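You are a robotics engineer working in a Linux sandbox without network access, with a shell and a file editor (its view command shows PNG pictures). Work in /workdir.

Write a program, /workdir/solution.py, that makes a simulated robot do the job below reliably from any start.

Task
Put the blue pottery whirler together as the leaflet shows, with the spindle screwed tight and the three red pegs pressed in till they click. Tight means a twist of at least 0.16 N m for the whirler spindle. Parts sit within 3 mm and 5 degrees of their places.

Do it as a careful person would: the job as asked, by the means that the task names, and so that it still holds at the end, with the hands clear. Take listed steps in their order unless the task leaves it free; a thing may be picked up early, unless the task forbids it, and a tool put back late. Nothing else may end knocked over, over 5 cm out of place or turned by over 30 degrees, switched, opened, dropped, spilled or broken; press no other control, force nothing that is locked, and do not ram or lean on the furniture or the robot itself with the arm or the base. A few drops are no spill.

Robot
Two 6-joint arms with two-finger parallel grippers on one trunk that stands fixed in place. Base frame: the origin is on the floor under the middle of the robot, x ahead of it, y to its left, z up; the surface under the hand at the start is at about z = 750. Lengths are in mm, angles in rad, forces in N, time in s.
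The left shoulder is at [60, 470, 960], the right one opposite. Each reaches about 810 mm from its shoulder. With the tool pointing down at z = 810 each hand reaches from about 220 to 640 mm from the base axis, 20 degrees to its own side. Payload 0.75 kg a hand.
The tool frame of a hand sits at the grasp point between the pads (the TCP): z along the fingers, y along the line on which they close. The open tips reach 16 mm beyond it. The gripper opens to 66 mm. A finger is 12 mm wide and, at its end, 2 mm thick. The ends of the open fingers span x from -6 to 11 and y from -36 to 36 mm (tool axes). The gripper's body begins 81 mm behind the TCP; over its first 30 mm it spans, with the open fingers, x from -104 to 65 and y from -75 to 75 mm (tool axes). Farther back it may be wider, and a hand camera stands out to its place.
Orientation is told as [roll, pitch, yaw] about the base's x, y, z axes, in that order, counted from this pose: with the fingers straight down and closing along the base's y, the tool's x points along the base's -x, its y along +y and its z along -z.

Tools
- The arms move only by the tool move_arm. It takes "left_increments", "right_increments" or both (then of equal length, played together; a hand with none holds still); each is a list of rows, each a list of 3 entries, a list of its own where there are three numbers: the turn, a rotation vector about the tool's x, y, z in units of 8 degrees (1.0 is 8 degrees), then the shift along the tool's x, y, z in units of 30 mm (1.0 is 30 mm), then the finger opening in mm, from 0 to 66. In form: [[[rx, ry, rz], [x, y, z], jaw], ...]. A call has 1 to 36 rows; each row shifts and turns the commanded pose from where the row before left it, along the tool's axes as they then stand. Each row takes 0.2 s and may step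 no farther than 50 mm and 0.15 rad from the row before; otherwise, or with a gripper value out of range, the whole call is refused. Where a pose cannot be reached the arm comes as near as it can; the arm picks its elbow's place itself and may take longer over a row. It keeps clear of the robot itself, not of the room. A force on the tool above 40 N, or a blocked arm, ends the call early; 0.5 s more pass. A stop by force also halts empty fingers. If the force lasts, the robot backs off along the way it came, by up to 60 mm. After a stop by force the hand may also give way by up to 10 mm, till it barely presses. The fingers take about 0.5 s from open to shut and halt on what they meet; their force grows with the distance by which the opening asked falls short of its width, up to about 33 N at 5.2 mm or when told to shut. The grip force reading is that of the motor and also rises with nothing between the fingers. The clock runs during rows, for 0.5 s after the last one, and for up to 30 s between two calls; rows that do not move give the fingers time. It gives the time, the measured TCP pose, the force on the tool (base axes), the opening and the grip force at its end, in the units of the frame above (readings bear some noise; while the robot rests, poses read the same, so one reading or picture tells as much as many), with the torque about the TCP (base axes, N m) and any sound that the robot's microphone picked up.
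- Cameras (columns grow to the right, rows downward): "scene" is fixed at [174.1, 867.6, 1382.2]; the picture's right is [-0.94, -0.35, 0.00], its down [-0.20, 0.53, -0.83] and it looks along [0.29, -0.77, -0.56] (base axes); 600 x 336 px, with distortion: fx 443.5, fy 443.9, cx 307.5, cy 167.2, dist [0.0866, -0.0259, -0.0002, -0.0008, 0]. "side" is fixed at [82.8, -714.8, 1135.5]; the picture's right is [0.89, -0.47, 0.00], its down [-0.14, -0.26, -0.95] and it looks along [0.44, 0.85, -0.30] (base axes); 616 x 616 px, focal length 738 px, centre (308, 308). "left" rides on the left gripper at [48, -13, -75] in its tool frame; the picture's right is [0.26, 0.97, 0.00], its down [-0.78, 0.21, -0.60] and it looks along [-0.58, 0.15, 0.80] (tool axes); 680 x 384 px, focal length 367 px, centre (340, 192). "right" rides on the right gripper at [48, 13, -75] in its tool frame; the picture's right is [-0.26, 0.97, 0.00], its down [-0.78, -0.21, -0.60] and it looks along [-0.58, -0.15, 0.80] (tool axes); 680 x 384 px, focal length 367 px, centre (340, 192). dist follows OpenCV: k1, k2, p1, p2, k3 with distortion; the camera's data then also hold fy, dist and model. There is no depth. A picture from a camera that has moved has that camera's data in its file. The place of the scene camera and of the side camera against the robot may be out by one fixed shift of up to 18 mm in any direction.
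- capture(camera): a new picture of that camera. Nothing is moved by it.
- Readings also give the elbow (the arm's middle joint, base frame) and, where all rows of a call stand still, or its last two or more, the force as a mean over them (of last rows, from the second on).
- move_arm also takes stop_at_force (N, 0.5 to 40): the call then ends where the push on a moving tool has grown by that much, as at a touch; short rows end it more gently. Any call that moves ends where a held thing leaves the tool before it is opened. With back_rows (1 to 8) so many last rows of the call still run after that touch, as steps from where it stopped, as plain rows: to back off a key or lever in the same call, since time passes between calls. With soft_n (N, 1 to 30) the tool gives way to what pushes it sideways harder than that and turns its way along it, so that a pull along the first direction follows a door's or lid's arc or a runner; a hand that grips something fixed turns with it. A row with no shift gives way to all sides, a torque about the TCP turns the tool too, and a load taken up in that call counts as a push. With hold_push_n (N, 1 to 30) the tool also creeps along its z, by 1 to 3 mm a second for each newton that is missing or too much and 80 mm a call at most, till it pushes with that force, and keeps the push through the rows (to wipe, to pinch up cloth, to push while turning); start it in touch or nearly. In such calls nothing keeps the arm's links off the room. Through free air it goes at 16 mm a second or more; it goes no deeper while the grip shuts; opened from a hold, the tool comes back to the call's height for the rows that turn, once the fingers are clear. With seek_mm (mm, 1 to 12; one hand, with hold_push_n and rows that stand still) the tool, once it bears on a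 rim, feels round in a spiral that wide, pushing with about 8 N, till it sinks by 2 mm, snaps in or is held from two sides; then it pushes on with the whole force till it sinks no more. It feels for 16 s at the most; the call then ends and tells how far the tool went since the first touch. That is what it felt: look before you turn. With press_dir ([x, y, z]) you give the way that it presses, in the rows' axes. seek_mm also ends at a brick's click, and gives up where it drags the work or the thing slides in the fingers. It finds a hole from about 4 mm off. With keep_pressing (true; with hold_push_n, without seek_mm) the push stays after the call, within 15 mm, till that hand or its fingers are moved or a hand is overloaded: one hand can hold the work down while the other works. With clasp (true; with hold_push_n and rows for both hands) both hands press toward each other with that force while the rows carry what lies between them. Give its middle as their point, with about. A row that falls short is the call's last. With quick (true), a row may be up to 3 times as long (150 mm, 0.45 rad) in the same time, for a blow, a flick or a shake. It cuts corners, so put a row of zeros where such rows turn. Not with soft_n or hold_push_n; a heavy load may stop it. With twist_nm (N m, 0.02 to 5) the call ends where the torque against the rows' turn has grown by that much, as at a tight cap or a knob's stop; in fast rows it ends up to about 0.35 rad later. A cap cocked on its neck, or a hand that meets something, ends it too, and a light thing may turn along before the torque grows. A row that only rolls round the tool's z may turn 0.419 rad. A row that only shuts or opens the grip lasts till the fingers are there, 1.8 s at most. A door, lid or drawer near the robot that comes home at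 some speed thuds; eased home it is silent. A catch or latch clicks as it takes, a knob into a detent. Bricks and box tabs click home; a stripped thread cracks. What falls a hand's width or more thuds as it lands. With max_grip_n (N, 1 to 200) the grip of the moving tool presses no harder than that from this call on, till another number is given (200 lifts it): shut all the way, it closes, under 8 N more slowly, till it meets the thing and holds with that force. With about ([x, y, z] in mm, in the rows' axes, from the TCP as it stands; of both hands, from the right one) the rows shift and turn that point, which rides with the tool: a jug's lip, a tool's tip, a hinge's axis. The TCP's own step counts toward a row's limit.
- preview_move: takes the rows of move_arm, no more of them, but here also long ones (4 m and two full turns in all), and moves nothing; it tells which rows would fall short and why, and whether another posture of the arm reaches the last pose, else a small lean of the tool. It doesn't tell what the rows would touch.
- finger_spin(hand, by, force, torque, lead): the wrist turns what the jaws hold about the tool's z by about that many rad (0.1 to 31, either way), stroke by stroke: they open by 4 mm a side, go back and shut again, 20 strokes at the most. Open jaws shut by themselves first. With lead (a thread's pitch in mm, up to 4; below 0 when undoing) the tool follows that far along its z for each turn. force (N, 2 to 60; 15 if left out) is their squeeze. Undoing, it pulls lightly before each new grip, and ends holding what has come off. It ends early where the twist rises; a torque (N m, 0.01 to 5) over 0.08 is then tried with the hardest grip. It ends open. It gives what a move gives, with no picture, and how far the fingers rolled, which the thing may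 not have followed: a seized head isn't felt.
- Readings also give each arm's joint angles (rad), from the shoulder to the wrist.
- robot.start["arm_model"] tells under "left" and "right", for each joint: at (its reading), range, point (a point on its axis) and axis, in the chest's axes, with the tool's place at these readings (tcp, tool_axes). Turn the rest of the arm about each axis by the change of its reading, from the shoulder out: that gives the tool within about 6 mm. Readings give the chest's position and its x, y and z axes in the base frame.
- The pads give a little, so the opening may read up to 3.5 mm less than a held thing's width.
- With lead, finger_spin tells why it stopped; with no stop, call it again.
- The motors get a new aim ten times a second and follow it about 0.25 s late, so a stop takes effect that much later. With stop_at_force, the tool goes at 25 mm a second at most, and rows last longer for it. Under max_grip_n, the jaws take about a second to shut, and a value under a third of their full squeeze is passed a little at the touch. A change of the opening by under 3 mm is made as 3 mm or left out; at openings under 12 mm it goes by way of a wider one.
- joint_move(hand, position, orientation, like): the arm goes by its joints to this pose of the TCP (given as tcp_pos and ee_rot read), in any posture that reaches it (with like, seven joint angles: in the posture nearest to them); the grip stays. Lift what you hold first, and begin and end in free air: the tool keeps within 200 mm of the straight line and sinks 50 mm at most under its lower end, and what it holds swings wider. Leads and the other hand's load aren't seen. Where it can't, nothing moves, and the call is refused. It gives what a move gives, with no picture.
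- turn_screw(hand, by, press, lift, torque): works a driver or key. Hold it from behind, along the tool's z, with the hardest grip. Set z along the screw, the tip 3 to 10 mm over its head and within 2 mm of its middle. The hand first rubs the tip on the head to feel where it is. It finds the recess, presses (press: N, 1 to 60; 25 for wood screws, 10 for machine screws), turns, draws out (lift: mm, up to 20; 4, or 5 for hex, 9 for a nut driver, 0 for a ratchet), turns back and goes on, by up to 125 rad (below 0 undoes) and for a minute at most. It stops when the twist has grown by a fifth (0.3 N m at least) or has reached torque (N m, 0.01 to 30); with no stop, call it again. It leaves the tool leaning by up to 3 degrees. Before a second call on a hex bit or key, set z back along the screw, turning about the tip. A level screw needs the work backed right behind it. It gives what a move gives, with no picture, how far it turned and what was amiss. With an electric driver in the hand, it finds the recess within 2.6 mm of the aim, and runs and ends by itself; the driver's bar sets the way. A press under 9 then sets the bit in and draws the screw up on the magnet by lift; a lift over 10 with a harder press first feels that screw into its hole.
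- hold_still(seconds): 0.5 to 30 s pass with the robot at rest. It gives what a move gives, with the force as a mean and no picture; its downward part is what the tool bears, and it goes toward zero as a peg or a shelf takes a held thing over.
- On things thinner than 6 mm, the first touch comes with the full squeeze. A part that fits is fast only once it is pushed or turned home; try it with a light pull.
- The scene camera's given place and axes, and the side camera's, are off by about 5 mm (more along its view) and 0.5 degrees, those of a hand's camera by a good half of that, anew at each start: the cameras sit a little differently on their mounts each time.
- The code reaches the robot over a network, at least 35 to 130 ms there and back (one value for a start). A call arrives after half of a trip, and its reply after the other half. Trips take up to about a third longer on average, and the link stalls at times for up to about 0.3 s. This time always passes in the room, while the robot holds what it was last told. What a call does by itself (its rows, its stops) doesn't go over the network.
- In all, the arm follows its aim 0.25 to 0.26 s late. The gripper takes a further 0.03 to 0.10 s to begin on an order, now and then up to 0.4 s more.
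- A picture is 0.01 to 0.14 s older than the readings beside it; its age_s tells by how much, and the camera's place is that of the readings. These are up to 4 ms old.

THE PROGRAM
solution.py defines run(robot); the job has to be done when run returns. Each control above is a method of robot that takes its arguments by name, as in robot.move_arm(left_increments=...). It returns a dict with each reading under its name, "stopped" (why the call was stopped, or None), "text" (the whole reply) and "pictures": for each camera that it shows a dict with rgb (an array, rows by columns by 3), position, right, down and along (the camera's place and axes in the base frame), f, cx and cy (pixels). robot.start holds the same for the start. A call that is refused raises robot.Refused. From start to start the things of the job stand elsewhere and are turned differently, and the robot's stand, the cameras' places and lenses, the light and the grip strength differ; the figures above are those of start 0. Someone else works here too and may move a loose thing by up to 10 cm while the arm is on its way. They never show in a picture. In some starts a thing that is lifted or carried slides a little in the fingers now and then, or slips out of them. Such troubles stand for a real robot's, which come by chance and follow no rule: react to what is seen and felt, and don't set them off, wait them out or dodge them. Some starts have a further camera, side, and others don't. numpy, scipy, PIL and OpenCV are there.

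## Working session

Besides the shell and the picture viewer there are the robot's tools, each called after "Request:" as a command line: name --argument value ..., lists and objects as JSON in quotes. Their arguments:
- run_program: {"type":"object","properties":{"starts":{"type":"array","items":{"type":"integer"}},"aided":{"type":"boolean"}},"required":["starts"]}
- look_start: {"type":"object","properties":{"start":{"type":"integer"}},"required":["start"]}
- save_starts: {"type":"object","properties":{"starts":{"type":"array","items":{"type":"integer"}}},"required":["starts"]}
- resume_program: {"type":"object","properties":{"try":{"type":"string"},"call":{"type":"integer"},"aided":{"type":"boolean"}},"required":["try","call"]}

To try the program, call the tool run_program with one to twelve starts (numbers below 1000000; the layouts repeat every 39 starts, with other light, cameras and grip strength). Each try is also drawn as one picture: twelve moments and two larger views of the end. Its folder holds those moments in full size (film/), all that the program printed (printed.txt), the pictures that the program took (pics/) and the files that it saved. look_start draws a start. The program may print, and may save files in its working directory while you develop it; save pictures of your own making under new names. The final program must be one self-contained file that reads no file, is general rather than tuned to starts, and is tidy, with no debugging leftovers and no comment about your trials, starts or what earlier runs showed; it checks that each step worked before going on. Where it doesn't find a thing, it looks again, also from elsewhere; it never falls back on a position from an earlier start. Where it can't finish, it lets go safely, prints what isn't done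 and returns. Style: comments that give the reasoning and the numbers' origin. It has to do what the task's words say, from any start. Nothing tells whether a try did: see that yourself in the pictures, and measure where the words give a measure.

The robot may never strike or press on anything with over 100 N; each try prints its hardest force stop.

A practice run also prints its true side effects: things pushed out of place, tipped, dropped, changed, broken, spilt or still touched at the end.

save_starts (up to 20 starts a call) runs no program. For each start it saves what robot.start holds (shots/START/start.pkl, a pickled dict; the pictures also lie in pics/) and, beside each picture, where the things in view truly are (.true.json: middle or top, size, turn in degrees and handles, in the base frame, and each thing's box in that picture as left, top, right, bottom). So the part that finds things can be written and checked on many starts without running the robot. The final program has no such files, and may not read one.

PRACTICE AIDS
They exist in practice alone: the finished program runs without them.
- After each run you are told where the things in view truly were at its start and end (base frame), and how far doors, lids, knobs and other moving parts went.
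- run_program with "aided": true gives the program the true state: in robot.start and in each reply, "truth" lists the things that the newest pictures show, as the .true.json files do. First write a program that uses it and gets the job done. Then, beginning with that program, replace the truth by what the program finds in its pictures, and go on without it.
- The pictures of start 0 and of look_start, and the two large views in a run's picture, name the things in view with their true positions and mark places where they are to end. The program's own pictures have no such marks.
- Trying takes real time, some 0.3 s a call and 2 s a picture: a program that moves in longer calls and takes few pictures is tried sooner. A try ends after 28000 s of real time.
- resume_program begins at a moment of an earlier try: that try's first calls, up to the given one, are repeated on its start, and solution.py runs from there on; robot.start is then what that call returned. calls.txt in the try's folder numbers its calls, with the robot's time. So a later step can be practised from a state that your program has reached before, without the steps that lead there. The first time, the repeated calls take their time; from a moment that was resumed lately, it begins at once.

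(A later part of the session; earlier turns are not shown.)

```bash
cd /workdir && cat src/p5* src/p7*
```

```text
# ---------------------------------------------------------------- arm control

# Measured on the joints: friction holds each one still until its aim is
# DEADBAND away, gravity draws it SAG off its aim, and each new aim lands JITTER
# off at random.
DEADBAND = np.array([5, 12.8, 6.5, 4, 2, 8]) / 1000
SAG = np.array([0, 12, -7, 0, 4, 0]) / 1000
JITTER = 0.003
STIFFNESS = np.array([150, 265, 215, 50, 95, 15]) * 1000.0  # N mm per rad: motor torque against lag.


class Arm(Chain):
    """Drives one arm along joint paths, making up for friction and sag."""

    def __init__(self, robot, name):
        super().__init__(name)
        self.robot, self.name = robot, name
        self.jaw, self.sag, self.deadband = OPEN, SAG, DEADBAND
        self.other, self.clicks = None, 0
        self.load = self.hold = None  # What the fingers hold (its pose in the tool's frame), and how.
        self.wood = np.array([0.42, 0.13])  # The table's tints in this camera, till they are measured.
        self.read(robot.start)
        self.aim = self.q.copy()

    def read(self, reply):
        told = shift(reply[self.name + '_tcp_pos'])
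        told[:3, :3] = Rotation.from_euler('xyz', reply[self.name + '_ee_rot']).as_matrix()
        self.q = self.untold(told @ FINGERS_DOWN)
        self.width = reply[self.name + '_width']
        self.force, self.twist = np.array(reply[self.name + '_contact_force']), reply[self.name + '_torque'][2]
        self.reply = reply

    def report(self, reply):
        """A resting arm creeps too, so each reply is read for both."""
        self.read(reply)
        self.other.read(reply)
        self.clicks += any(sound in str(reply.get('heard')) for sound in ('click', 'snap'))

    @property
    def pose(self):
        return self.tool(self.q)

    def rows(self, poses):
        """move_arm rows that lead through these commanded poses."""
        steps = between(np.eye(4), inv(poses[:-1]) @ poses[1:])
        return [[(step[3:] / (8 * DEG)).tolist(), (step[:3] / 30).tolist(), float(self.jaw)] for step in steps]

    def play(self, aims, **options):
        """Send joint aims as rows; tells whether all of them ran."""
        rows = self.rows(self.told(np.array([self.aim, *aims])))
        for first in range(0, len(rows), 36):
            self.report(self.robot.move_arm(**{self.name + '_increments': rows[first:first + 36]}, **options))
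            if self.reply['stopped']:
                self.aim = self.q.copy()  # A stop leaves the command where the arm is.
                return False
        self.aim = np.array(aims[-1])
        return True

    def paced(self, start, end, pace):
        """Aims from start to end, at most pace mm and pace / 330 rad apart."""
        fine = self.told(np.linspace(start, end, 20))
        steps = between(fine[:-1], fine[1:])
        effort = 19 * max(norm(steps[:, :3], axis=1).max(), 330 * norm(steps[:, 3:], axis=1).max()) / pace
        if effort < 3:
            return list(np.linspace(start, end, int(effort) + 2)[1:])
        speeds = np.r_[0.4, np.ones(int(effort)), 0.5, 0.2]  # Ease in and out, so nothing swings.
        return list(start + np.outer(np.cumsum(speeds) / speeds.sum(), end - start))

    def go(self, path, pace, free=True, bend=0.0):
        """Go through these postures (free: touching nothing)."""
        aims, here, aim = [], self.q, self.aim
        for goal in path:
            # A moving joint's aim leads by the deadband; a resting one's sits in its middle.
            way = np.sign(goal - here) * (np.abs(goal - here) > 0.001)
            lead = way * self.deadband - self.sag + bend
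            aims += self.paced(aim, goal + lead, pace)
            here, aim = goal, goal + lead
        before = self.q
        if not self.play(aims):
            raise Trouble(self.reply['stopped'])
        if free:
            # What a joint has fallen short by tells its sag and friction in this posture.
            short = np.clip(goal - self.q, -0.012, 0.012) * (way != 0)
            stuck = np.abs(self.q - before) < 0.001
            short = np.where(stuck, way * np.maximum(np.abs(short), 0.004), short)
            self.sag = np.clip(self.sag - 0.38 * short, -0.06, 0.06)
            self.deadband = np.clip(self.deadband + 0.15 * short * way, 0.6 * DEADBAND, 1.7 * DEADBAND)

    def levers(self, point):
        """For each joint, how a point of the tool shifts and turns per rad."""
        return between(self.pose @ shift(point), self.tool(self.q + 1e-4 * np.eye(6)) @ shift(point)) / 1e-4

    def arc(self, point):
        """How a point of the tool moves per mm of height when the shoulder alone moves."""
        way = self.levers(point)[1, :3]
        return way / way[2]

    def settle(self, goal, point=(0, 0, 0), within=0.7, tries=10, on_arc=False):
        """Inch on till a point of the tool is where goal has it (or on the shoulder's arc through there).

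        Each joint that is moved adds its jitter, so only those are moved that
        gain more than they risk. A degree of turn counts as half a millimetre.
        """
        scale, tip = np.diag([1, 1, 1] + [0.5 / DEG] * 3), shift(point)
        if on_arc:
            scale[2, :3] = np.r_[-self.arc(point)[:2], 0.35]
        for attempt in range(tries + 1):
            miss = between(self.pose @ tip, goal @ tip) @ scale
            if norm(miss) < within or attempt == tries:
                return miss
            levers, choices = (self.levers(point) @ scale).T, []
            for chosen in grid(*[(0, 1)] * 6)[1:]:
                steps = np.linalg.lstsq(levers * chosen, miss, rcond=0.02)[0]
                risk = (chosen * (JITTER * norm(levers, axis=0)) ** 2).sum()
                choices.append((norm(miss - levers @ steps) ** 2 + 0.4 * risk, steps))
            self.go([self.q + min(choices, key=lambda choice: choice[0])[1]], 15)

    def dip(self, point, depth):
        """Lower a point of the tool by the shoulder alone, whose jitter is nearly vertical."""
        self.go([self.q - np.eye(6)[1] * depth / self.levers(point)[1, 2]], 4, free=False)

    def grip(self, jaw, rows=3, **options):
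        """Set the fingers and give them time."""
        self.jaw = jaw
        return self.play([self.aim] * rows, **options)

    def bend(self, force, point):
        """How far beyond the joints their aims must lie for a point of the tool to push with this force."""
        return self.levers(point)[:, :3] @ force / STIFFNESS

    def roll(self, goal, step, **options):
        """Turn the wrist's last joint alone to this aim; tells whether it ran unstopped."""
        aims = np.tile(self.aim, (int(abs(goal - self.aim[5]) / step) + 1, 1))
        aims[:, 5] = np.linspace(self.aim[5], goal, len(aims) + 1)[1:]
        return self.play(aims, **options)


# ------------------------------------------------------------ planning grips

class Hold:
    """One way to pinch a part, given in the part's frame; it may be spun about the part's axis.

    The pinched point is at height on that axis, and the tool is tilted about the
    line of the pinch. thickness lies between the pads, each finger stays gap off
    it on the way there, and the tips reach depth beyond it. Where room is short,
    the hand comes in off centre (slide) or across (skew), and the closing fingers
    bring the part round.
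    """

    def __init__(self, thickness, gap, depth, height, tilt, slide=0.0, skew=0.0, cost=0.0, lengthwise=False):
        self.thickness, self.pad = thickness, np.array([PAD_X, 0, FINGERTIP - depth])
        self.jaw = thickness + 2 * gap + 0.4 * abs(skew)
        self.cost = cost + 0.25 * abs(slide) + 0.05 * abs(skew)
        pinch = turn(X, np.pi / 2 * lengthwise) @ FINGERS_DOWN @ turn(Y, tilt * DEG) @ shift(-self.pad)
        self.tool = shift(height * Z) @ pinch
        self.entry = shift(height * Z) @ turn(X, skew * DEG) @ shift(slide * Y) @ pinch

    def suits(self, shape):
        """Whether the fingers miss the rest of the part, on the way in and when shut."""
        way = self.entry @ shift(np.outer([0, -8, -16, -24], Z))
        fingers = [carry(way[:, None], both_fingers(FINGER, self.jaw)), carry(self.tool, both_fingers(FINGER, self.thickness + 4))]
        return min(shape.distance(points).min() for points in fingers) > 0.9


def both_ways(*sizes):
    return np.unique(np.r_[sizes, np.negative(sizes)])


def pin_holds(thickness, gap, depth, heights, cost=0.0):
    """Spindle and pegs lie flat and end upright, so a tool tilted by about 45 degrees to their
    axis is equally far from the vertical at both ends of the way. Larger tilts serve to
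    lay them down elsewhere."""
    plain = grid(heights, both_ways(42, 46, 50, 55, 60, 66, 78, 90, 104, 118, 132), [0], [0])
    tilts = both_ways(46, 60, 75, 90, 105, 120, 134)
    awkward = np.r_[grid(heights, tilts, both_ways(gap - 2), [0]), grid(heights[:1], tilts, [0], both_ways(18, 36))]
    return [Hold(thickness, gap, depth, *way, cost + 0.02 * abs(way[0] - heights[0])) for way in np.r_[plain, awkward]]


def ring_holds(height):
    """On its post a ring is pinched deep; on the table there is room for the very tips only."""
    return [Hold(38, 7, depth, height, tilt, cost=cost) for depth, cost in ((height + 0.5, 0), (1.7, 1))
            for tilt in both_ways(0, 8, 16, 24, 32, 40, 46)]


HOLDS = {
    SPINDLE: pin_holds(16, 8, 4.5, [4, 14, 24]) + pin_holds(34.6, 6, 5, [-20], 1.0),
    PEG: pin_holds(16, 7, 3.2, [5, 11]) + [Hold(42, 6, 3.5, 0, tilt, cost=0.5, lengthwise=True) for tilt in (0, 180)],
    WASHER: ring_holds(3.5),
    BALL_RING: ring_holds(4.0),
    # The spokes leave room for 8 mm of fingertip beside the hub.
    HEAD: [Hold(42, 6, 7.5, HEAD_TOP, tilt) for tilt in both_ways(0, 4, 8)],
    FOOT: [Hold(48, 8, 4, 37, tilt) for tilt in both_ways(0, 10, 20, 30, 40, 50)],
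}
HOLDS = {shape: [hold for hold in holds if hold.suits(shape)] for shape, holds in HOLDS.items()}
LAST_LOOK = shift([14, 0, -70])  # From here, in the frame of a grip, the part shows whole.
DETOUR = 2.5  # The cost of laying a part down and taking it anew, on the scale of effort.


def effort(arm, tools, jaws, things, askew=0.4):
    """How awkward tool poses are (inf: impossible), with the ways back along the tool and straight up."""
    costs = np.full(tools.shape[:-2], np.inf)
    # Fingers that close askew to the table would scrape it with one tip.
    chosen = (tools[..., 2, 2] < -0.3) & (np.abs(tools[..., 2, 1]) < askew)
    tools, jaws = tools[chosen], np.broadcast_to(jaws, chosen.shape)[chosen]
    if len(tools):
        q = arm.solve(np.array([tools, tools @ shift(-20 * Z), shift(55 * Z) @ tools, tools @ LAST_LOOK]))
        leeway, room = arm.leeway(q).min(0), Room(things)
        least = np.where((leeway > 0) & (np.abs(q - q[0]).max((0, 2)) < 0.7), 7.0, 0.0)
        for postures, opening, reserve in zip(q, (jaws, jaws, jaws, np.full(len(jaws), OPEN)), (0, 0, 3, 3)):
            good = least > 0.6
            if good.any():
                least[good] = np.minimum(least[good], room.clearance(arm, postures[good], opening[good]) - reserve)
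        cost = (0.12 * (7 - least) + 3 * np.maximum(0.25 - leeway, 0) + 3 * np.abs(tools[:, 2, 1])
                + 0.15 * np.abs(q[0, :, 3]) + 1.3 * (np.pi - lean(tools)) ** 2)
        costs[chosen] = np.where(least > 0.6, cost, np.inf)
    return costs


def best_spins(arm, shape, poses, grips, jaws, things, askew=0.4):
    """For each pose of a part and each grip: the least effort, and the spin about its axis that gives it."""
    spins = turn(Z, around(6 if shape is HEAD else 72))
    costs = effort(arm, poses[:, None, None] @ spins @ np.array(grips)[:, None], np.array(jaws)[:, None], things, askew)
    return costs.min(2), spins[costs.argmin(2)]


def free_places(arms, things, shape, count=12):
    """Poses in which a part could lie free on the table, first those that both hands reach best."""
    room = Room(things)
    # The table begins about 420 in front of the leaflet and is wider than it.
    places = spot(room.of(LEAFLET)[0].pose) * [1, 1, 0] + grid(np.arange(-360, -100, 12), spread(260, 12), [TABLE])
    room_there = np.min([room.distance(places + height * Z, table=False) for height in (8, 32, 110)], 0)
    places, chosen = places[room_there > min(shape.radius + 20, 90)], []
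    reach = np.max([apart(places, spot(arm.shoulder)) for arm in arms], 0)
    for place in places[np.argsort(reach)]:
        if len(chosen) < count and all(apart(place, other) > 50 for other in chosen):
            chosen.append(place)
    headings = around(12) if shape in (PEG, SPINDLE) else [0.0]
    return (shift(np.reshape(chosen, (-1, 1, 3))) @ turn(Z, headings) @ shape.rests[0]).reshape(-1, 4, 4)


def plan(arms, thing, places, now, later):
    """How to get a part to one of places: arm, hold, its spin, and where to lay the part down first (or None).

    now are the things round it at present, later those when its turn comes.
    """
    def costs(arm, poses, holds, things, grip='tool', askew=0.4):
        grips, jaws = zip(*[(getattr(hold, grip), hold.jaw) for hold in holds])
        return best_spins(arm, thing.shape, poses, grips, jaws, things, askew)

    holds, options = np.array(HOLDS[thing.shape]), []
    own = np.array([hold.cost for hold in holds])
    plain = np.array([np.array_equal(hold.tool, hold.entry) for hold in holds])
    # Holds that differ only in how the hand comes in are alike at the place.
    _, first, alike = np.unique([hold.tool.round(3) for hold in holds], True, True, axis=0)
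    puts = {arm: costs(arm, places, holds[first], later)[0].min(0)[alike.ravel()] + own for arm in arms}
    for arm in arms:
        usable = np.flatnonzero(np.isfinite(puts[arm]))
        if len(usable):
            (take,), (spins,) = costs(arm, thing.pose[None], holds[usable], later, 'entry')
            k = (take + puts[arm][usable]).argmin()
            options.append((take[k] + puts[arm][usable[k]], arm, holds[usable[k]], spins[k], None))
    if not any(option[0] < 2 + DETOUR for option in options):
        rests = free_places(arms, set(now + later), thing.shape)
        onward = np.full(len(rests), 12.0)  # Even without a way on from there, a better place is a gain.
        for arm in arms if len(rests) else []:
            few = np.argsort(puts[arm] + 9 * ~plain)[:6]
            onward = np.minimum(onward, (costs(arm, rests, holds[few], later, askew=0.01)[0] + puts[arm][few]).min(1))
        rests, onward = rests[np.argsort(onward)[:60]], np.sort(onward)[:60]
        for arm in arms if len(rests) else []:
            (take,), (spins,) = costs(arm, thing.pose[None], holds, now, 'entry')
            few = np.argsort(take + own)[:8]
            totals = (take + own)[few] + costs(arm, rests, holds[few], now, askew=0.01)[0] + onward[:, None] + DETOUR
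            where, k = np.unravel_index(totals.argmin(), totals.shape)
            options.append((totals.min(), arm, holds[few[k]], spins[few[k]], rests[where]))
    total, *best = min(options, key=lambda option: option[0], default=[np.inf])
    TRACE('plan', thing, total, *best)
    if np.isinf(total):
        raise Trouble(f'no way to take the {thing.shape.name}')
    return best
```

```bash
cd /workdir && cat src/p6*
```

```text
# ------------------------------------------- looking: calibration and search

def area(step, *heights):
    """Places all over the stretch that the hands can reach, on the table or this high over it."""
    return grid(np.arange(200, 760, step), np.arange(-400, 580, step), TABLE + np.array(heights or [0]))


def ray(pixel):
    """A pixel's direction in a hand camera's frame."""
    return unit(np.r_[np.array(pixel) - (340, 192), 367.4])


def resting(shape):
    """How well a part's pose is known from the top it rests on, before a fit."""
    return doubt([10, 10, 1.5, 10, 10, 15] if shape in (PEG, SPINDLE) else [10, 10, 0.7, 0.5, 0.5, 15])


class Eyes:
    """Moves the hands about to look: calibrates the arms and finds the parts."""

    def __init__(self, robot):
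        self.robot, self.room = robot, Room(unknown=HEAD_TOP + 10)
        self.left, self.right = self.arms = Arm(robot, 'left'), Arm(robot, 'right')
        self.left.other, self.right.other = self.right, self.left
        self.views = [View(robot.start['pictures'][arm.name], arm) for arm in self.arms]
        self.optics = self.views[0]  # Both cameras are built alike, so any view tells what another would show.
        self.foot = None
        self.chance = np.random.default_rng(0)

    def travel(self, arm, goal):
        """Take the arm to a posture; the other one waits out of the way."""
        for mover, target in ((arm.other, PARKED), (arm, goal)):
            if np.abs(mover.q - target).max() > (0.06 if mover is not arm else 0.001):
                way = self.room.route(mover, target)
                if way is None:
                    raise Trouble(f'no free way for the {mover.name} hand')
                mover.go(way, 30 if mover.load else 44)

    def look(self, arm):
        view = View(self.robot.capture(camera=arm.name)['pictures'][arm.name], arm)
        self.views = self.views[-30:] + [view]
        return view

    def stands(self, arm, target, distances, steepest=90, flattest=40, count=1500):
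        """Random postures in which the target shows between the open fingertips."""
        pick = self.chance.uniform
        aim = ray((340, 125))
        cameras = (shift(target) @ turn(Z, pick(-np.pi, np.pi, count))
                   @ turn(Y, (90 - pick(flattest, steepest, count)) * DEG) @ shift(np.outer(pick(*distances, count), Z))
                   @ turn(Z, pick(-np.pi, np.pi, count)) @ FINGERS_DOWN @ turn(np.cross(aim, Z)))
        q = arm.solve(cameras @ inv(arm.lens()))
        return q[arm.leeway(q) > 0.03]

    def go_to_best(self, arm, postures, costs, margin=20.0):
        """Go to the cheapest of the postures that is clear and can be got to; an empty hand opens there."""
        order = np.argsort(costs)[:400]
        for first in range(0, len(order), 40):
            batch = postures[order[first:first + 40]]
            for goal in batch[self.room.clearance(arm, batch, OPEN, arm.load) > margin][:4]:
                if self.room.route(arm, goal) is not None:
                    self.travel(arm, goal)
                    if arm.jaw != OPEN and not arm.load:
                        arm.grip(OPEN)
                    return True
        return False

    # The fingertips give each camera's place on its hand, and the foot, seen from
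    # several sides, gives the joints' zeros: in truth it stays where it is.

    def see_fingers(self, arm, view):
        """The middle of the open fingertips in the camera's frame."""
        view.free[:] = 1
        guess = best_poses([view], OpenFingers, view.tool[None], grid(*[spread(12, 2)] * 3), 1.5, 1)[0][1]
        fit = Fit(OpenFingers, guess, [view], doubt([5, 5, 5, 0.3, 0.3, 0.3]), 2)
        if fit.match < 0.5:
            return None
        arm.error[6:9] += (spot(view.tool) - spot(fit.pose)) @ view.tool[:3, :3]
        return carry(inv(view.camera) @ fit.pose, FINGERTIP * Z[None])[0]

    def see_foot(self, view):
        """The foot's fit in a view whose place may still be centimetres off, or None."""
        loose = doubt([30, 30, 30, 5, 5, 0.1])
        fits = [Fit(FOOT, pose, [view], loose, 6)
                for height in (-20, -7, 7, 20) for _, pose in scan([view], [view.free], FOOT, area(6, height), 6)[:1]]
        fits = [fit for fit in fits if fit.match > 0.4 and fit.tint > 0.45 and fit.visible > 0.45]
        if not fits:
            return None
        # The dome's outline fits nearly as well at other tilts, so those are tried too.
        best = max(fits, key=lambda fit: fit.match * fit.visible ** 0.3)
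        fits = [Fit(FOOT, nudge(best.pose, np.r_[0, 0, 0, tilt]), [view], loose, 4) for tilt in circle(3 * DEG, 0, 4)]
        best = max(fits + [best], key=lambda fit: fit.match)
        return best if best.match > 0.68 else None

    def adjust(self, tips, sightings):
        """Least squares for both arms' errors and the foot's place; gives the covariance and each sighting's misfit."""
        size = len(ERROR_SIZES)
        scales = np.r_[ERROR_SIZES, ERROR_SIZES, 100, 100]
        owners, q, seen, weights = (np.array(column) for column in zip(*sightings))

        def misfits(state):
            values, rows, feet = state * scales, [state[:-2]], seen.copy()
            for arm, error in zip(self.arms, (values[:size], values[size:-2])):
                if tips[arm] is not None:
                    rows.append((carry(arm.lens(error), tips[arm][None])[0] - FINGERTIP * Z) / 0.35)
                if arm in owners:
                    feet[owners == arm] = arm.camera(q[owners == arm], error) @ seen[owners == arm]
            off = np.c_[spot(feet) - np.r_[values[-2:], TABLE], -feet[:, 1, 2], feet[:, 0, 2]]
            return np.concatenate(rows + [(weights @ off[..., None]).ravel()])

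        state = np.r_[self.left.error, self.right.error, self.foot.middle[:2]] / scales
        for _ in range(5):
            misfit = misfits(state)
            slopes = np.array([misfits(state + 1e-4 * step) - misfit for step in np.eye(len(state))]).T / 1e-4
            trust = 1 / (1 + (misfit / 4) ** 2)  # A poor sighting must not drag the rest along.
            covariance = inv(slopes.T @ (slopes * trust[:, None]) + 1e-6 * np.eye(len(state)))
            state -= covariance @ slopes.T @ (trust * misfit)
        values = state * scales
        self.left.error, self.right.error = values[:size], values[size:-2]
        self.foot.pose = shift(np.r_[values[-2:], TABLE])
        return covariance * np.outer(scales, scales), norm(misfit[-5 * len(q):].reshape(-1, 5), axis=1)

    def telling_stands(self, arm, covariance):
        """Postures to see the foot from, and how little each would tell about this arm."""
        size = len(ERROR_SIZES)
        own = np.r_[np.arange(size) + (size if arm is self.right else 0), -2, -1]
        q = self.stands(arm, self.foot.middle, (215, 400), flattest=28, count=5000)[:500]
        seen = inv(arm.camera(q)) @ self.foot.pose
        slopes = [between(self.foot.pose, arm.camera(q, arm.error + 1e-3 * step) @ seen) / 1e-3 / step.sum()
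                  for step in np.diag(ERROR_SIZES)]
        slopes = np.stack(slopes + [np.tile(-axis, (len(q), 1)) for axis in np.eye(6)[:2]], 2)
        noise = np.outer(norm(spot(seen), axis=1) / 250, [0.4, 0.4, 0.6, 0.3 * DEG, 0.3 * DEG])
        slopes = slopes[:, :5] / noise[..., None]
        gain = np.linalg.slogdet(np.eye(5) + slopes @ covariance[np.ix_(own, own)] @ slopes.transpose(0, 2, 1))[1]
        return q, 0.15 * np.abs(q - arm.q).max(1) - gain

    def calibrate(self):
        self.learn_wood()
        tips = {arm: self.see_fingers(arm, view) for arm, view in zip(self.arms, self.views)}
        for _ in range(3):
            self.learn_wood()
            self.find_foot()
            if self.sight_foot(tips):
                return self.learn_wood()
            # Sightings that keep disagreeing mean that the foot was moved meanwhile.
            self.views = [self.look(arm) for arm in self.arms]
            for arm in self.arms:
                arm.error = np.r_[np.zeros(6), arm.error[6:9], np.zeros(9)]
        raise Trouble('the arms could not be calibrated on the foot')

    def sight_foot(self, tips, wanted=8):
        """Gather sightings till each arm has enough that agree; tells whether it has."""
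        sightings, covariance = [], np.diag(np.r_[ERROR_SIZES, ERROR_SIZES, 30, 30] ** 2)
        for _ in range(3 * wanted + 2):
            counts = {arm: sum(sighting[0] is arm for sighting in sightings) for arm in self.arms}
            arm = self.right if counts[self.right] < wanted else self.left
            if counts[arm] >= wanted:
                return True
            # At first the hand may be 30 mm from where it seems to be.
            if not self.go_to_best(arm, *self.telling_stands(arm, covariance), margin=45 if counts[arm] < 2 else 22):
                break
            view = self.look(arm)
            fit = self.see_foot(view)
            if fit:
                sightings.append((arm, view.q, inv(view.camera) @ fit.pose, self.weights(fit, view)))
                covariance, misfits = self.adjust(tips, sightings)
                TRACE('calib', arm, fit, misfits.max())
                if counts[arm] >= 4 and misfits.max() > 7:  # Five errors of size 1 make about 2.2.
                    del sightings[misfits.argmax()]
                    covariance, _ = self.adjust(tips, sightings)
        return False

    @staticmethod
    def weights(fit, view):
        """What turns a sighting's errors in place and tilt into independent ones of size 1."""
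        # Edges are good to about half a pixel; the joints' readings to 0.15 mm and 0.05 degrees.
        covariance = inv(fit.knowledge / 0.5 ** 2 + doubt([30, 30, 30, 5, 5, 0.1]))[:5, :5]
        sight = spot(fit.pose) - view.eye
        covariance[:3, :3] += (0.15 ** 2 + (0.05 * DEG * norm(sight)) ** 2) * np.eye(3) + np.outer(sight, sight) / 1e6
        covariance[3:, 3:] += (0.15 * DEG) ** 2 * np.eye(2)
        return inv(np.linalg.cholesky(covariance))

    def learn_wood(self):
        """Bring the views up to date, and take the table's colour in each camera from them."""
        for view in self.views:
            view.place()
        for arm in self.arms:
            tints = np.hstack([view.wood() for view in self.views if view.arm is arm])
            if tints.shape[1] > 50:
                arm.wood = np.median(tints, 1)

    def find_foot(self):
        """The foot roughly, from the newest pictures or else from further ones."""
        self.room.things, self.room.wall = [], 540.0
        views = self.views
        for _ in range(14):
            fits = [fit for fit in map(self.see_foot, views) if fit]
            if fits:
                place = spot(max(fits, key=lambda fit: fit.match * fit.visible).pose)
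                self.foot = Thing(FOOT, shift(np.r_[place[:2], TABLE]))
                # The leaflet cannot stand nearer than the foot's far rim.
                self.room.things, self.room.wall = [self.foot], place[0] + 80
                return
            views = [self.explore(self.views, area(10), area(10).mean(0))]
        raise Trouble('the foot is nowhere to be seen')

    def explore(self, views, wanted, centre):
        """Take the picture that shows most of those wanted places which the views have not, first near centre."""
        def shown(camera, mask):
            # A place counts only if a part on it would show whole, from near and steep enough.
            local = carry(inv(camera), wanted + 10 * Z)
            inland = cv2.distanceTransform(np.pad(mask[1:-1, 1:-1], 1), cv2.DIST_L2, 3)
            room = self.optics.look_up(inland, self.optics.pixels(local)) * local[..., 2] / self.optics.focal
            distance = norm(local, axis=-1)
            return np.clip(room / 30, 0, 1) * (distance < 500) * (spot(camera)[..., 2:] - TABLE > 0.6 * distance)

        large = [thing for thing in self.room.things if thing.shape in (FOOT, HEAD, LEAFLET)]
        need = np.exp(-(apart(wanted, centre) / 280) ** 2) * (Room(large).distance(wanted + 20 * Z, table=False) > 0)
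        for view in views:
            need *= 1 - 0.7 * shown(view.camera, view.beside(large))
        options = []
        for arm in self.arms:
            targets = wanted[self.chance.choice(len(wanted), 2000, p=(need + 1e-9) / (need + 1e-9).sum())]
            q = self.stands(arm, targets, (300, 440), flattest=45, count=2000)[:150]
            if len(q):
                gain = shown(arm.camera(q), self.optics.between_fingers(arm)) @ need
                # A hand that holds something is better left at rest.
                options.append((-gain / (1 + 0.05 * np.abs(q - arm.q).max(1) + 2 * bool(arm.load)), q, arm))
        for costs, q, arm in sorted(options, key=lambda option: option[0].min()):
            if self.go_to_best(arm, q, costs):
                return self.look(arm)
        raise Trouble('no place to look from')

    def find_leaflet(self):
        places = grid(self.foot.middle[0] + np.arange(80, 340, 8), np.arange(-250, 450, 12), [TABLE])
        poses = turn(Z, SHEET.headings) @ LEANING
        for _ in range(4):
            guess = best_poses(self.views, SHEET, poses, places, 7, 1)[0][1]
            fit = Fit(SHEET, guess, self.views, doubt([20, 20, 1, 0.5, 0.5, 5]), 10)
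            TRACE('leaflet', fit)
            if fit.match > 0.4 and fit.tint > 0.45:
                self.room.things.append(Thing(LEAFLET, fit.pose))
                return
            self.explore([], places[places[:, 0] < self.foot.middle[0] + 230][::5], self.foot.middle)
        raise Trouble('the leaflet is nowhere to be seen')

    def search(self, shape, views, places, count):
        """Up to count new parts of this shape that two or more of the views agree on."""
        known = [thing for thing in self.room.things if thing.shape is not BOARD]
        flat = places[:, 2].max() == TABLE or shape is HEAD
        masks = [view.beside(known if flat else []) for view in views]
        step, levels, found = STEPS[shape], np.unique(places[:, 2]), []
        for score, guess in scan(views, masks, RIM if shape is HEAD else shape, places, step)[:3 + 2 * count]:
            if len(found) == count or score < 0.45:
                break
            body = carry(guess, shape.skin)
            best = showing_best(views, masks, body, 3)
            if len(best) < 2 or any(other.distance(spot(guess)[None]) < 4 for other in found):
                continue
            # The search is done again, finer, in the views that show just this place.
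            headings = shape.headings
            if shape in (PEG, SPINDLE):
                headings = np.arctan2(guess[1, 2], guess[0, 2]) + grid([0, np.pi], spread(10, 5) * DEG).sum(1)
            place = np.r_[spot(guess)[:2], levels[np.abs(levels - body[:, 2].min()).argmin()]]
            score, guess = best_poses(best, shape, shape.poses(headings), place + grid(*[spread(3 * step, 2)] * 2, [0]), 1.8, 1)[0]
            fit = Fit(shape, guess, best, resting(shape))
            # The cameras' places are a little off; a part that nearly rests on its top does rest on it.
            off = between(guess, fit.pose)
            rests = abs(off[2]) < 3.2 and abs(lean(fit.pose) - lean(guess)) < 4 * DEG
            thing = Thing(shape, nudge(guess, off * [1, 1, 0, 0, 0, 1]) if rests else fit.pose)
            alone = all(other.distance(carry(thing.pose, shape.skin)).min() > -4 and norm(other.middle - thing.middle) > 14
                        for other in known + found)
            # Someone may have moved it meanwhile, so the newest picture of the place must agree.
            latest = Fit(shape, fit.pose, [max(showing_best(views, masks, body, 8), key=views.index)], resting(shape))
            TRACE('search', score, fit, len(best), rests, alone, latest)
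            if fit.match > 0.42 and score + fit.match > 1.12 and fit.tint > 0.5 and alone and latest.match + latest.tint > 0.8:
                found.append(thing)
        return found

    def find_board(self, ring, views):
        """The board's pose, from a ring that sits on one of its posts; or None."""
        poses = (turn(Z, BOARD.headings)[:, None] @ shift(-POSTS)).reshape(-1, 4, 4)
        place = np.r_[spot(ring.pose)[:2], TABLE + POST_TOP]
        views = showing_best(views, [view.free for view in views], place + circle(60, 0, 12), 4)
        scores = np.mean([view.rate(BOARD, poses, place[None], 3)[:, 0] for view in views], 0)
        fits = [Fit(BOARD, shift(place) @ poses[k], views, resting(BOARD), 4) for k in np.argsort(-scores)[:5]]
        fit = max(fits, key=lambda fit: fit.match)
        TRACE('board', scores.max(), fit)
        return fit.pose if fit.match > 0.35 else None

    def survey(self):
        """Look about till every part is found."""
        room = self.room
        if not room.of(LEAFLET):
            self.find_leaflet()
        for attempt in range(9):
            if attempt % 3 == 2:  # Older pictures are at odds with newer ones if something was moved.
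                self.views = self.views[-5:]
            for _ in range(3):
                self.explore(self.views, area(12), self.foot.middle)
            for shape, count in PARTS.items():
                heights = [0] if shape not in THICKNESS else [POST_TOP] if attempt < 2 else RING_LEVELS
                if len(room.of(shape)) < count:
                    room.things += self.search(shape, self.views, area(STEPS[shape], *heights), count - len(room.of(shape)))
            for ring in filter(on_post, room.things):
                pose = None if room.of(BOARD) else self.find_board(ring, self.views)
                room.things += [] if pose is None else [Thing(BOARD, pose)]
            if room.of(BOARD) and all(len(room.of(shape)) == count for shape, count in PARTS.items()):
                room.unknown = 25.0
                return
        raise Lost('not all parts could be found')

    def look_for(self, shape, heights, near, tall=HEAD_TOP):
        """Look about, round near and then farther, till one more part of this shape is found."""
        views, unknown = [], self.room.unknown
        self.room.unknown = tall + 10
        try:
            for reach in (125, 125, 125, 220, 400, 900, 900):
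                wanted, places = area(12), area(STEPS[shape], *heights)
                for _ in range(2 if reach < 300 else 4):
                    views.append(self.explore(views, wanted[apart(wanted, near) < reach], near))
                # A part lies on the table, on the board or its posts, or on something that is known.
                borne = (places[:, 2] < TABLE + POST_TOP + 1) if shape in THICKNESS else (places[:, 2] == heights[0] + TABLE)
                borne |= self.room.distance(places, table=False) < 8
                found = self.search(shape, views, places[borne & (apart(places, near) < reach)], 1)
                if found:
                    return found[0].pose, views
        finally:
            self.room.unknown = unknown
        raise Lost(f'the {shape.name} is nowhere to be seen')


def on_post(thing):
    return thing.shape in THICKNESS and abs(spot(thing.pose)[2] - TABLE - POST_TOP) < 3.5 and lean(thing.pose) < 5 * DEG


PARTS = {HEAD: 1, PEG: 3, WASHER: 2, BALL_RING: 1, SPINDLE: 1}
STEPS = {FOOT: 6, HEAD: 5, SPINDLE: 4, PEG: 3, WASHER: 3, BALL_RING: 3}  # The search's grid for each part.
RING_LEVELS = [0, BOARD_TOP, POST_TOP]
```

```bash
cd /workdir && cat src/p8*
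```

```text
# ------------------------------------------------------ taking and laying down

class Hands(Eyes):
    """Takes parts up, lowers them onto things and lets them go."""

    def line(self, arm, goal, pace=20.0, **options):
        """Move the tool straight to a pose."""
        start = arm.pose
        step = between(start, goal)
        shares = np.linspace(0, 1, 2 + int(norm(step[:3]) / 28))[1:]
        arm.go(arm.solve(nudge(start, np.outer(shares, step))), pace, **options)

    def besides(self, thing):
        return [other for other in self.room.things if other is not thing]

    @staticmethod
    def refit(thing, view, reach=8.0, turns=(0.0,), prior=None):
        """Fit a standing or lying part to a new view, near where it was."""
        poses = nudge(thing.pose, np.outer(turns, np.eye(6)[5]))
        offsets = grid(spread(reach, 1.3), spread(reach, 1.3), [0])
        guess = best_poses([view], thing.shape, poses, offsets, 1.2, 1)[0][1]
        return Fit(thing.shape, guess, [view], resting(thing.shape) if prior is None else prior, 2)

    def grasp(self, arm, thing, hold, spin):
        """Look at a part from close by and grip it."""
        arm.jaw = OPEN
        self.travel(arm, arm.solve(thing.pose @ spin @ hold.entry @ LAST_LOOK))
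        turns = spread(12, 6) * DEG if thing.shape in (PEG, SPINDLE, HEAD) else [0.0]
        fit = self.refit(thing, self.look(arm), turns=turns)
        TRACE('before', thing, fit)
        if fit.match < 0.5 or fit.tint < 0.45:
            raise Missing(thing)
        thing.pose = fit.pose if thing.shape is HEAD else aligned(fit.pose, thing.pose)
        goal = thing.pose @ spin @ hold.entry
        arm.jaw = hold.jaw
        self.line(arm, goal @ shift(-18 * Z))
        miss = arm.settle(goal @ shift(-14 * Z), hold.pad, 1.3)
        TRACE('near', miss[:3])
        self.line(arm, goal @ shift(-1 * Z), 8)
        miss = arm.settle(goal, hold.pad, 1.3, tries=3)
        TRACE('at', miss[:3], arm.force)
        arm.grip(0, 4)
        TRACE('gripped', arm.width, between(arm.pose, goal)[:3], arm.force)
        self.room.things.remove(thing)
        # Where the hand has missed its aim, the part lies off it the other way, except between the pads.
        off = spot(inv(arm.pose) @ goal) * [1, 0, 1]
        arm.load, arm.hold, arm.bare_sag = Thing(thing.shape, shift(off) @ inv(spin @ hold.tool)), hold, arm.sag
        arm.load.part = thing
        if not self.holds(arm):
            self.let_go(arm, thing.pose)
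            raise Trouble(f'the fingers missed the {thing.shape.name}')

    def take(self, arm, thing, hold, spin):
        self.grasp(arm, thing, hold, spin)
        self.line(arm, shift(55 * Z) @ arm.pose)
        TRACE('lifted', arm.width, arm.force, arm.sag * 1000)
        self.check_grip(arm)

    @staticmethod
    def holds(arm):
        # The pads give by up to 3.5, and a hexagon may turn from its corners onto its flats.
        return -7 < arm.width - arm.hold.thickness < 3.5

    def check_grip(self, arm):
        if not self.holds(arm):
            raise Trouble(f'the {arm.load.shape.name} has slipped')

    @staticmethod
    def see_load(arm, view):
        """Fit the held part to a view. The pads fix it sideways; between them it may have slid or swung."""
        load, pad = arm.load, arm.hold.pad
        poses = view.tool @ shift(pad) @ turn(Y, spread(16, 4) * DEG) @ shift(-pad) @ load.pose
        offsets = grid(spread(7, 1), [0], spread(6, 1.5)) @ view.tool[:3, :3].T
        guess = best_poses([view], load.shape, poses, offsets, 0.8, 1)[0][1]
        fit = Fit(load.shape, guess, [view], doubt([3, 0.5, 3, 1, 6, 1], view.tool), 1.5)
        TRACE('load', load, inv(view.tool) @ fit.pose, fit)
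        if fit.match < 0.45:
            raise Trouble(f'the {load.shape.name} does not lie in the fingers as it should')
        load.pose = view.load.pose = inv(view.tool) @ fit.pose

    def best_put(self, arm, places):
        """The one of places that the load is best put at, spun as suits the hand."""
        costs, spins = best_spins(arm, arm.load.shape, places, [inv(arm.load.pose)], [arm.hold.jaw], self.room.things)
        if np.isinf(costs.min(initial=np.inf)):
            raise Trouble(f'no way to put the {arm.load.shape.name} down')
        return places[costs.argmin()] @ spins[costs.argmin(), 0]

    def hover(self, arm, place, point, height, within):
        """Bring a point of the load to this height on the shoulder's arc that leads to where place has it."""
        point = carry(arm.load.pose, np.array([point]))[0]
        miss = arm.settle(shift(height * arm.arc(point)) @ place @ inv(arm.load.pose), point, within, on_arc=True)
        TRACE('hover', height, miss)

    def lower(self, arm, place, low, step=4.0, point=None):
        """Step the load down till it is at low over its place or sinks no more; gives its height.

        With a point of the load, it goes along the shoulder's arc, else straight.
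        """
        def height():
            return spot(arm.pose @ arm.load.pose)[2] - spot(place)[2]

        stalls = 0
        while height() > low and stalls < 3:
            before = height()
            # A stalled step is repeated a little longer, which pushes a few newtons harder.
            aim = max(before - step, low - 2) - 1.5 * stalls
            if point is None:
                self.line(arm, shift(aim * Z) @ place @ inv(arm.load.pose), 10, free=False)
            else:
                arm.dip(carry(arm.load.pose, np.array([point]))[0], before - aim)
            stalls = stalls + 1 if height() > before - 0.7 else 0
            TRACE('lower' if point is None else 'dip', spot(arm.pose @ arm.load.pose) - spot(place), arm.force, arm.width, arm)
        return height()

    def let_go(self, arm, pose):
        """Open the fingers, note the part at pose, and back off along the tool."""
        thing, tool = arm.load.part, arm.pose
        arm.grip(arm.hold.jaw, 4)
        thing.pose, arm.load, arm.sag = pose, None, arm.bare_sag
        self.room.things.append(thing)
        TRACE('released', between(tool, arm.pose)[:3])
        self.line(arm, tool @ shift(-24 * Z), 12)
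        arm.jaw = OPEN
        self.line(arm, tool @ LAST_LOOK)

    def lay_down(self, arm, rests):
        """Lay the load on the table, in the handiest of these poses."""
        try:
            rest = self.best_put(arm, rests)
        except Trouble:  # The fingertips reach below the part, so it has to fall the last bit.
            rest = self.best_put(arm, shift(7 * Z) @ rests)
        self.travel(arm, arm.solve(shift(50 * Z) @ rest @ inv(arm.load.pose)))
        self.line(arm, shift(14 * Z) @ rest @ inv(arm.load.pose))
        self.lower(arm, rest, 0.0, 7)
        off = spot(arm.pose @ arm.load.pose) - spot(rest)
        self.let_go(arm, shift(np.r_[off[:2], spot(rests[0] - rest)[2]]) @ rest)


    def back_off(self, arm):
        """After trouble, draw a hand back into the open; gives the part that has slipped out of it, if any."""
        arm.grip(arm.jaw, 2)
        gone = None
        if arm.load and (arm.width < 3 or arm.load.shape is FOOT):
            gone, held = arm.load.part, arm.pose @ arm.load.pose
            gone.pose = shift(spot(held) - spot(gone.pose)) @ gone.pose
            arm.load, arm.sag = None, arm.bare_sag
        if not arm.load and arm.jaw == 0:
            arm.grip(min(arm.width + 14, OPEN))
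        for _ in range(2):
            if self.room.clearance(arm, arm.q[None], arm.width, arm.load)[0] < 14:
                # A load may be on the shaft or in a hole; empty fingers leave the way they came.
                goal = shift(40 * Z) @ arm.pose if arm.load else arm.pose @ shift(-35 * Z)
                if arm.leeway(arm.solve(goal)) > -0.1:
                    self.line(arm, goal, 12)
        return gone
```

```bash
cd /workdir && sed -n 1,260p src/p9*
```

```text
# -------------------------------------------------------------------- the job

# Heights over the table in the finished whirler: each part rests on the one below.
SPINDLE_SEAT = FOOT_TOP - HEX_BOTTOM
SPINDLE_START = SPINDLE_SEAT + 7  # Where the thread begins to take.
SHAFT_TOP = SPINDLE_SEAT + SPINDLE_TOP
HEAD_SEAT = SPINDLE_SEAT + HEX_TOP + 2 * THICKNESS[WASHER] + THICKNESS[BALL_RING]


class Job(Hands):
    """The steps of the leaflet."""

    def __init__(self, robot):
        super().__init__(robot)
        self.stack = []  # The parts that are on the foot.
        self.head = None  # The head, once it is among them.
        self.astray = []  # Parts that have to be found again.

    def seat(self, height):
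        return shift(spot(self.foot.pose) + height * Z)

    def look_at_whirler(self, arm, near=None):
        """Look at the whirler past whatever the hand holds, from a posture near this one if one is given."""
        for _ in range(3):
            mark = self.head or self.foot
            if near is None:
                q = self.stands(arm, mark.middle + 25 * Z, (170, 260), 60, 25, 3000)
            else:
                q = near + self.chance.normal(size=(3000, 6)) * 75 / LEVERS
                q = q[arm.leeway(q) > 0.02]
            optics, cameras = self.optics, arm.camera(q)
            pixels = optics.pixels(carry(inv(cameras), carry(mark.pose, mark.shape.skin[::2])))
            shown = optics.look_up(optics.between_fingers(arm, arm.width if arm.load else OPEN, arm.load), pixels).mean(1)
            sight = spot(cameras) - mark.middle
            costs = (-4 * shown + norm(sight, axis=1) / 150 + np.abs(unit(sight)[:, 2] - 0.75) * 2
                     + np.abs((q - (arm.q if near is None else near)) * LEVERS).max(1) / 250)
            if not self.go_to_best(arm, q, costs):
                raise Trouble('no place to see the whirler from')
            view = self.look(arm)
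            if self.see_whirler(view):
                return view
            self.find_whirler()
        raise Trouble('the whirler does not show clearly')

    def see_whirler(self, view):
        """Bring the places of the foot and all that is on it up to date, if the view shows it."""
        if self.head:
            fit = self.refit(self.head, view.past([]), 6, spread(60, 3) * DEG, doubt([10, 10, 1.5, 1, 1, 15]))
        else:
            level = Thing(FOOT, shift(np.r_[self.foot.middle[:2], TABLE]))
            fit = self.refit(level, view.past(self.stack), 6)
        TRACE('whirler', self.head or self.foot, fit)
        seen = fit.match > 0.5 and fit.tint > 0.45 and fit.visible > 0.25
        if seen:
            self.move_whirler(fit.pose)
            # The head looks the same after a third of a turn, but for the pegs that are in.
            pegs = np.reshape([part.middle for part in self.stack if part.shape is PEG], (-1, 3))
            poses = fit.pose @ turn(Z, around(3))
            red = view.look_up(view.colour('red'), view.project(carry(poses @ inv(fit.pose), pegs)), 0.3).sum(1)
            if red.max() > red[0] + 0.8:
                self.move_whirler(poses[red.argmax()])
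        return seen

    def move_whirler(self, pose):
        """Note that the whirler's widest part has this pose."""
        mark = self.head or self.foot
        step = between(mark.pose, pose) * [1, 1, 1, 0, 0, mark is self.head]
        change = nudge(mark.pose, step) @ inv(mark.pose)
        for thing in [self.foot] + self.stack:
            thing.pose = (change if thing.shape in (HEAD, PEG) else shift(step[:3])) @ thing.pose

    def find_whirler(self):
        mark, things = self.head or self.foot, self.room.things
        self.room.things = [thing for thing in things if thing not in [self.foot] + self.stack]
        try:
            tall = max(carry(thing.pose, thing.shape.skin)[:, 2].max() for thing in [self.foot] + self.stack) - TABLE
            self.move_whirler(self.look_for(mark.shape, [HEAD_SEAT if self.head else 0], mark.middle, tall)[0])
        finally:
            self.room.things = things if self.foot in things else things + [self.foot]

    def fetch(self, thing, places):
        """Take a part in a grip that suits one of places, laying it down first if need be; gives the arm."""
        for _ in range(4):
            arm, hold, spin, rest = plan(self.arms, thing, places, self.besides(thing), self.besides(thing))
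            self.take(arm, thing, hold, spin)
            if rest is None:
                return arm
            self.lay_down(arm, rest[None])
        raise Trouble(f'no good grip on the {thing.shape.name}')

    def insert(self, arm, places, entry, point):
        """Start the load into or onto the whirler, which its point meets entry above one of places.

        Gives that place, and how far the load has gone in.
        """
        for _ in range(3):
            place = self.best_put(arm, places())
            view = self.look_at_whirler(arm, arm.solve(shift((entry + 40) * Z) @ place @ inv(arm.load.pose)))
            self.check_grip(arm)
            self.see_load(arm, view)
            place = self.best_put(arm, places())
            self.travel(arm, arm.solve(shift((entry + 22) * Z) @ place @ inv(arm.load.pose)))
            self.hover(arm, shift(entry * Z) @ place, point, 10, 2.0)
            # One picture of both from here leaves out what the calibration has missed.
            view = self.look(arm)
            self.check_grip(arm)
            self.see_load(arm, view)
            mark = self.head or self.foot
            group = Group([mark] + [thing for thing in [self.foot] + self.stack if thing is not mark])
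            fit = Fit(group, mark.pose, [view.past([])], doubt([1, 1, 0.7, 0.2, 0.2, 2 if self.head else 0.01]), 1.5)
            TRACE('group', between(mark.pose, fit.pose) * [1, 1, 1, 57, 57, 57], fit.match, fit.visible)
            if fit.match > 0.4:
                place = fit.pose @ inv(mark.pose) @ place
            place = aligned(shift(spot(place)), arm.pose @ arm.load.pose)
            self.hover(arm, shift(entry * Z) @ place, point, 3, 0.6)
            depth = entry - self.lower(arm, place, entry - 4.5, 3.5, point)
            TRACE('inserted', entry, depth)
            if depth > (1 if arm.load.shape is SPINDLE else 2.5):
                return place, depth
            self.line(arm, shift(25 * Z) @ arm.pose, 12)
        raise Trouble(f'the {arm.load.shape.name} does not go into its place')

    def height_on_shaft(self, part, height, view):
        """How far over its seat at this height a view shows a ring or the head on the shaft, or None."""
        tilts = turn(np.r_[[0 * Z], circle(10 * DEG, 0, 6), circle(21 * DEG, 0, 10)]) if part.shape in THICKNESS else turn(Z, part.shape.headings)
        rises = grid([0], [0], np.arange(-1, SHAFT_TOP - height + 2))
        fits = [Fit(part.shape, guess, [view], doubt([1.5, 1.5, 2, 4, 4, 10]), 2)
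                for _, guess in best_poses([view], part.shape, self.seat(height) @ tilts, rises, 1, 2)]
        fit = max(fits, key=lambda fit: fit.match)
        TRACE('on shaft', height, fit)
        rise = spot(fit.pose)[2] - spot(self.seat(height))[2]
        if fit.match < 0.5 or fit.tint < 0.45 or rise < -3.5:
            return None
        part.pose = fit.pose
        return rise

    def comb_down(self, part, height):
        """Push a ring or the head that hangs on the shaft down to its seat, with a finger on each side."""
        arm, top = self.left, height + part.shape.high[2]
        arm.jaw = 23
        # If it hangs askew, one finger has to meet its high side.
        across = np.arctan2(part.pose[1, 2], part.pose[0, 2]) + np.array([-0.5, 0.5]) * np.pi
        tools = self.seat(top + FINGERTIP) @ turn(Z, across) @ FINGERS_DOWN @ shift(-PAD_X * X)
        goal = tools[np.abs(arm.solve(tools)[:, 5]).argmin()]
        rise = max(SHAFT_TOP, part.middle[2] - TABLE + part.shape.high[2]) - top + 10
        self.travel(arm, arm.solve(shift((rise + 25) * Z) @ goal))
        arm.settle(shift(rise * Z) @ goal, within=1.2)
        for left in np.arange(rise, -6, -6):
            self.line(arm, shift(left * Z) @ goal, 10, free=False)
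        self.line(arm, shift((rise + 25) * Z) @ goal)

    def seated(self, part, height):
        """Look whether a ring or the head is on the shaft, and if so see that it is all the way down."""
        for attempt in range(4):
            others = self.besides(part)
            self.room.things = others + [Thing(part.shape, self.seat(SHAFT_TOP))]
            try:
                q = self.stands(self.left, spot(self.seat(height + 20)), (150, 210) if part.shape in THICKNESS else (220, 280), 55, 25, 3000)
                if not self.go_to_best(self.left, q, np.abs((q - self.left.q) * LEVERS).max(1)):
                    raise Trouble('no place to see the whirler from')
            finally:
                self.room.things = others
            rise = self.height_on_shaft(part, height, self.look(self.left))
            if rise is not None and rise < 2.5:
                return True
            if rise is not None:
                self.room.things.append(part)
                self.comb_down(part, height)
            elif attempt:
                return False
        raise Lost(f'the {part.shape.name} is jammed on the shaft')

    def slip_on(self, part, height):
        """Slide a ring or the head down the shaft to this height."""
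        def places():
            return self.seat(height)[None] @ turn(Z, around(18)[:3] if part.shape is HEAD else [0.0])

        if part not in self.stack:
            arm = self.fetch(part, places())
            entry = SHAFT_TOP - height
            place, depth = self.insert(arm, places, entry, (0, 0, 0))
            # A ring that has swung in the pads would only be wedged tighter by more pushing.
            left = entry - depth if depth < 4.5 else self.lower(arm, place, entry - 9)
            if left < entry - 8:
                left = self.lower(arm, place, 2, 12)
            TRACE('left', left)
            self.let_go(arm, shift(left * Z) @ place)
            rise = self.height_on_shaft(part, height, self.look(arm))
            if (left > 3 or rise is None or rise > 2.5) and not self.seated(part, height):
                raise Missing(part)
            self.note_on_whirler(part, height)

    def note_on_whirler(self, part, height):
        part.pose = aligned(self.seat(height), part.pose)
        self.room.things = self.besides(part) + [part]
        self.stack.append(part)
        if part.shape is HEAD:
            self.head = part

    def mount_place(self):
        """Where the foot must stand for the left hand to work on it from straight above."""
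        here, shoulder = spot(self.foot.pose), spot(self.left.shoulder)
        # With its wrist 400 over the table, the arm reaches 556 from the shoulder.
        if apart(here, shoulder) < 556:
            return here
        places = here + grid(spread(200, 8), spread(200, 8), [0])
        places = places[(np.abs(apart(places, shoulder) - 525) < 15) & (places[:, 0] > self.room.of(LEAFLET)[0].pose[0, 3] - 330)]
        ways = np.linspace(here, places, 12)[2:]
        # Small parts can be taken out of the way; the others must be passed by.
        large = Room([thing for thing in self.room.things if thing.shape in (BOARD, HEAD)])
        small = Room(self.room.of(PEG) + self.room.of(SPINDLE) + self.room.of(LEAFLET))
        tight = [np.maximum(need - room.distance(ways + height * Z, table=False), 0).max(0)
                 for room, height, need in ((large, 12, 85), (large, 33, 85), (small, 8, 85))]
        return places[(apart(places, here) + 20 * tight[0] + 20 * tight[1] + 0.5 * tight[2]).argmin()]

    def make_room(self, place):
        """Move the small parts that would be in the foot's way, or out of reach once the head is on."""
        head = Thing(HEAD, shift(place + HEAD_SEAT * Z))
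        feet = [Thing(FOOT, pose) for pose in shift(np.linspace(spot(self.foot.pose), place, 4)[1:])]
        for thing in self.room.of(SPINDLE) + self.room.of(PEG):
            for _ in range(3):
                now = self.besides(thing)
                later = [other for other in now if other is not self.foot] + feet
                if thing.shape is PEG:
                    later = [other for other in later if other.shape in (FOOT, PEG, BOARD, LEAFLET)] + [head]
                    places = shift(carry(head.pose, BOSSES) - PEG_SHOULDER * Z)
                else:
                    places = shift(place + SPINDLE_START * Z)[None]
                arm, hold, spin, rest = plan(self.arms, thing, places, now, later)
                if rest is None:
                    break
                self.take(arm, thing, hold, spin)
                self.lay_down(arm, rest[None])

    def drag_foot(self, place):
        """The foot is too heavy to lift, but it slides when pulled by its boss with about 20 N."""
        arm, holds = self.left, HOLDS[FOOT]
        poses = shift(np.linspace(spot(self.foot.pose), place, 3))
        tools = poses[:, None, None] @ turn(Z, around(72)) @ np.array([hold.tool for hold in holds])[:, None]
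        costs = effort(arm, tools, holds[0].jaw, self.besides(self.foot), 0.01).sum(0)
        how, spin = np.unravel_index(costs.argmin(), costs.shape)
        TRACE('drag', place, costs.min(), holds[how])
        if np.isinf(costs.min()):
            raise Trouble('no way to pull the foot within reach')
        self.grasp(arm, self.foot, holds[how], turn(Z, around(72)[spin]))
        goal = shift(place - spot(self.foot.pose)) @ arm.pose
        for _ in range(30):
            way = between(arm.pose, goal)
            if norm(way[:2]) < 8:
                break
            pull = arm.bend(15 * unit(way[:3] * [1, 1, 0]), arm.hold.pad)
            self.line(arm, nudge(goal, -way * [1, 1, 0, 0, 0, 0] * max(1 - 20 / norm(way[:2]), 0)), 6, free=False, bend=pull)
            TRACE('pull', between(arm.pose, goal)[:3], arm.force, arm.width)
            self.check_grip(arm)
        self.line(arm, arm.pose, 6, free=False)
        self.let_go(arm, shift(np.r_[spot(arm.pose @ arm.load.pose)[:2], TABLE]))
        self.look_at_whirler(arm)

    def make_ready(self):
        for _ in range(4):
```

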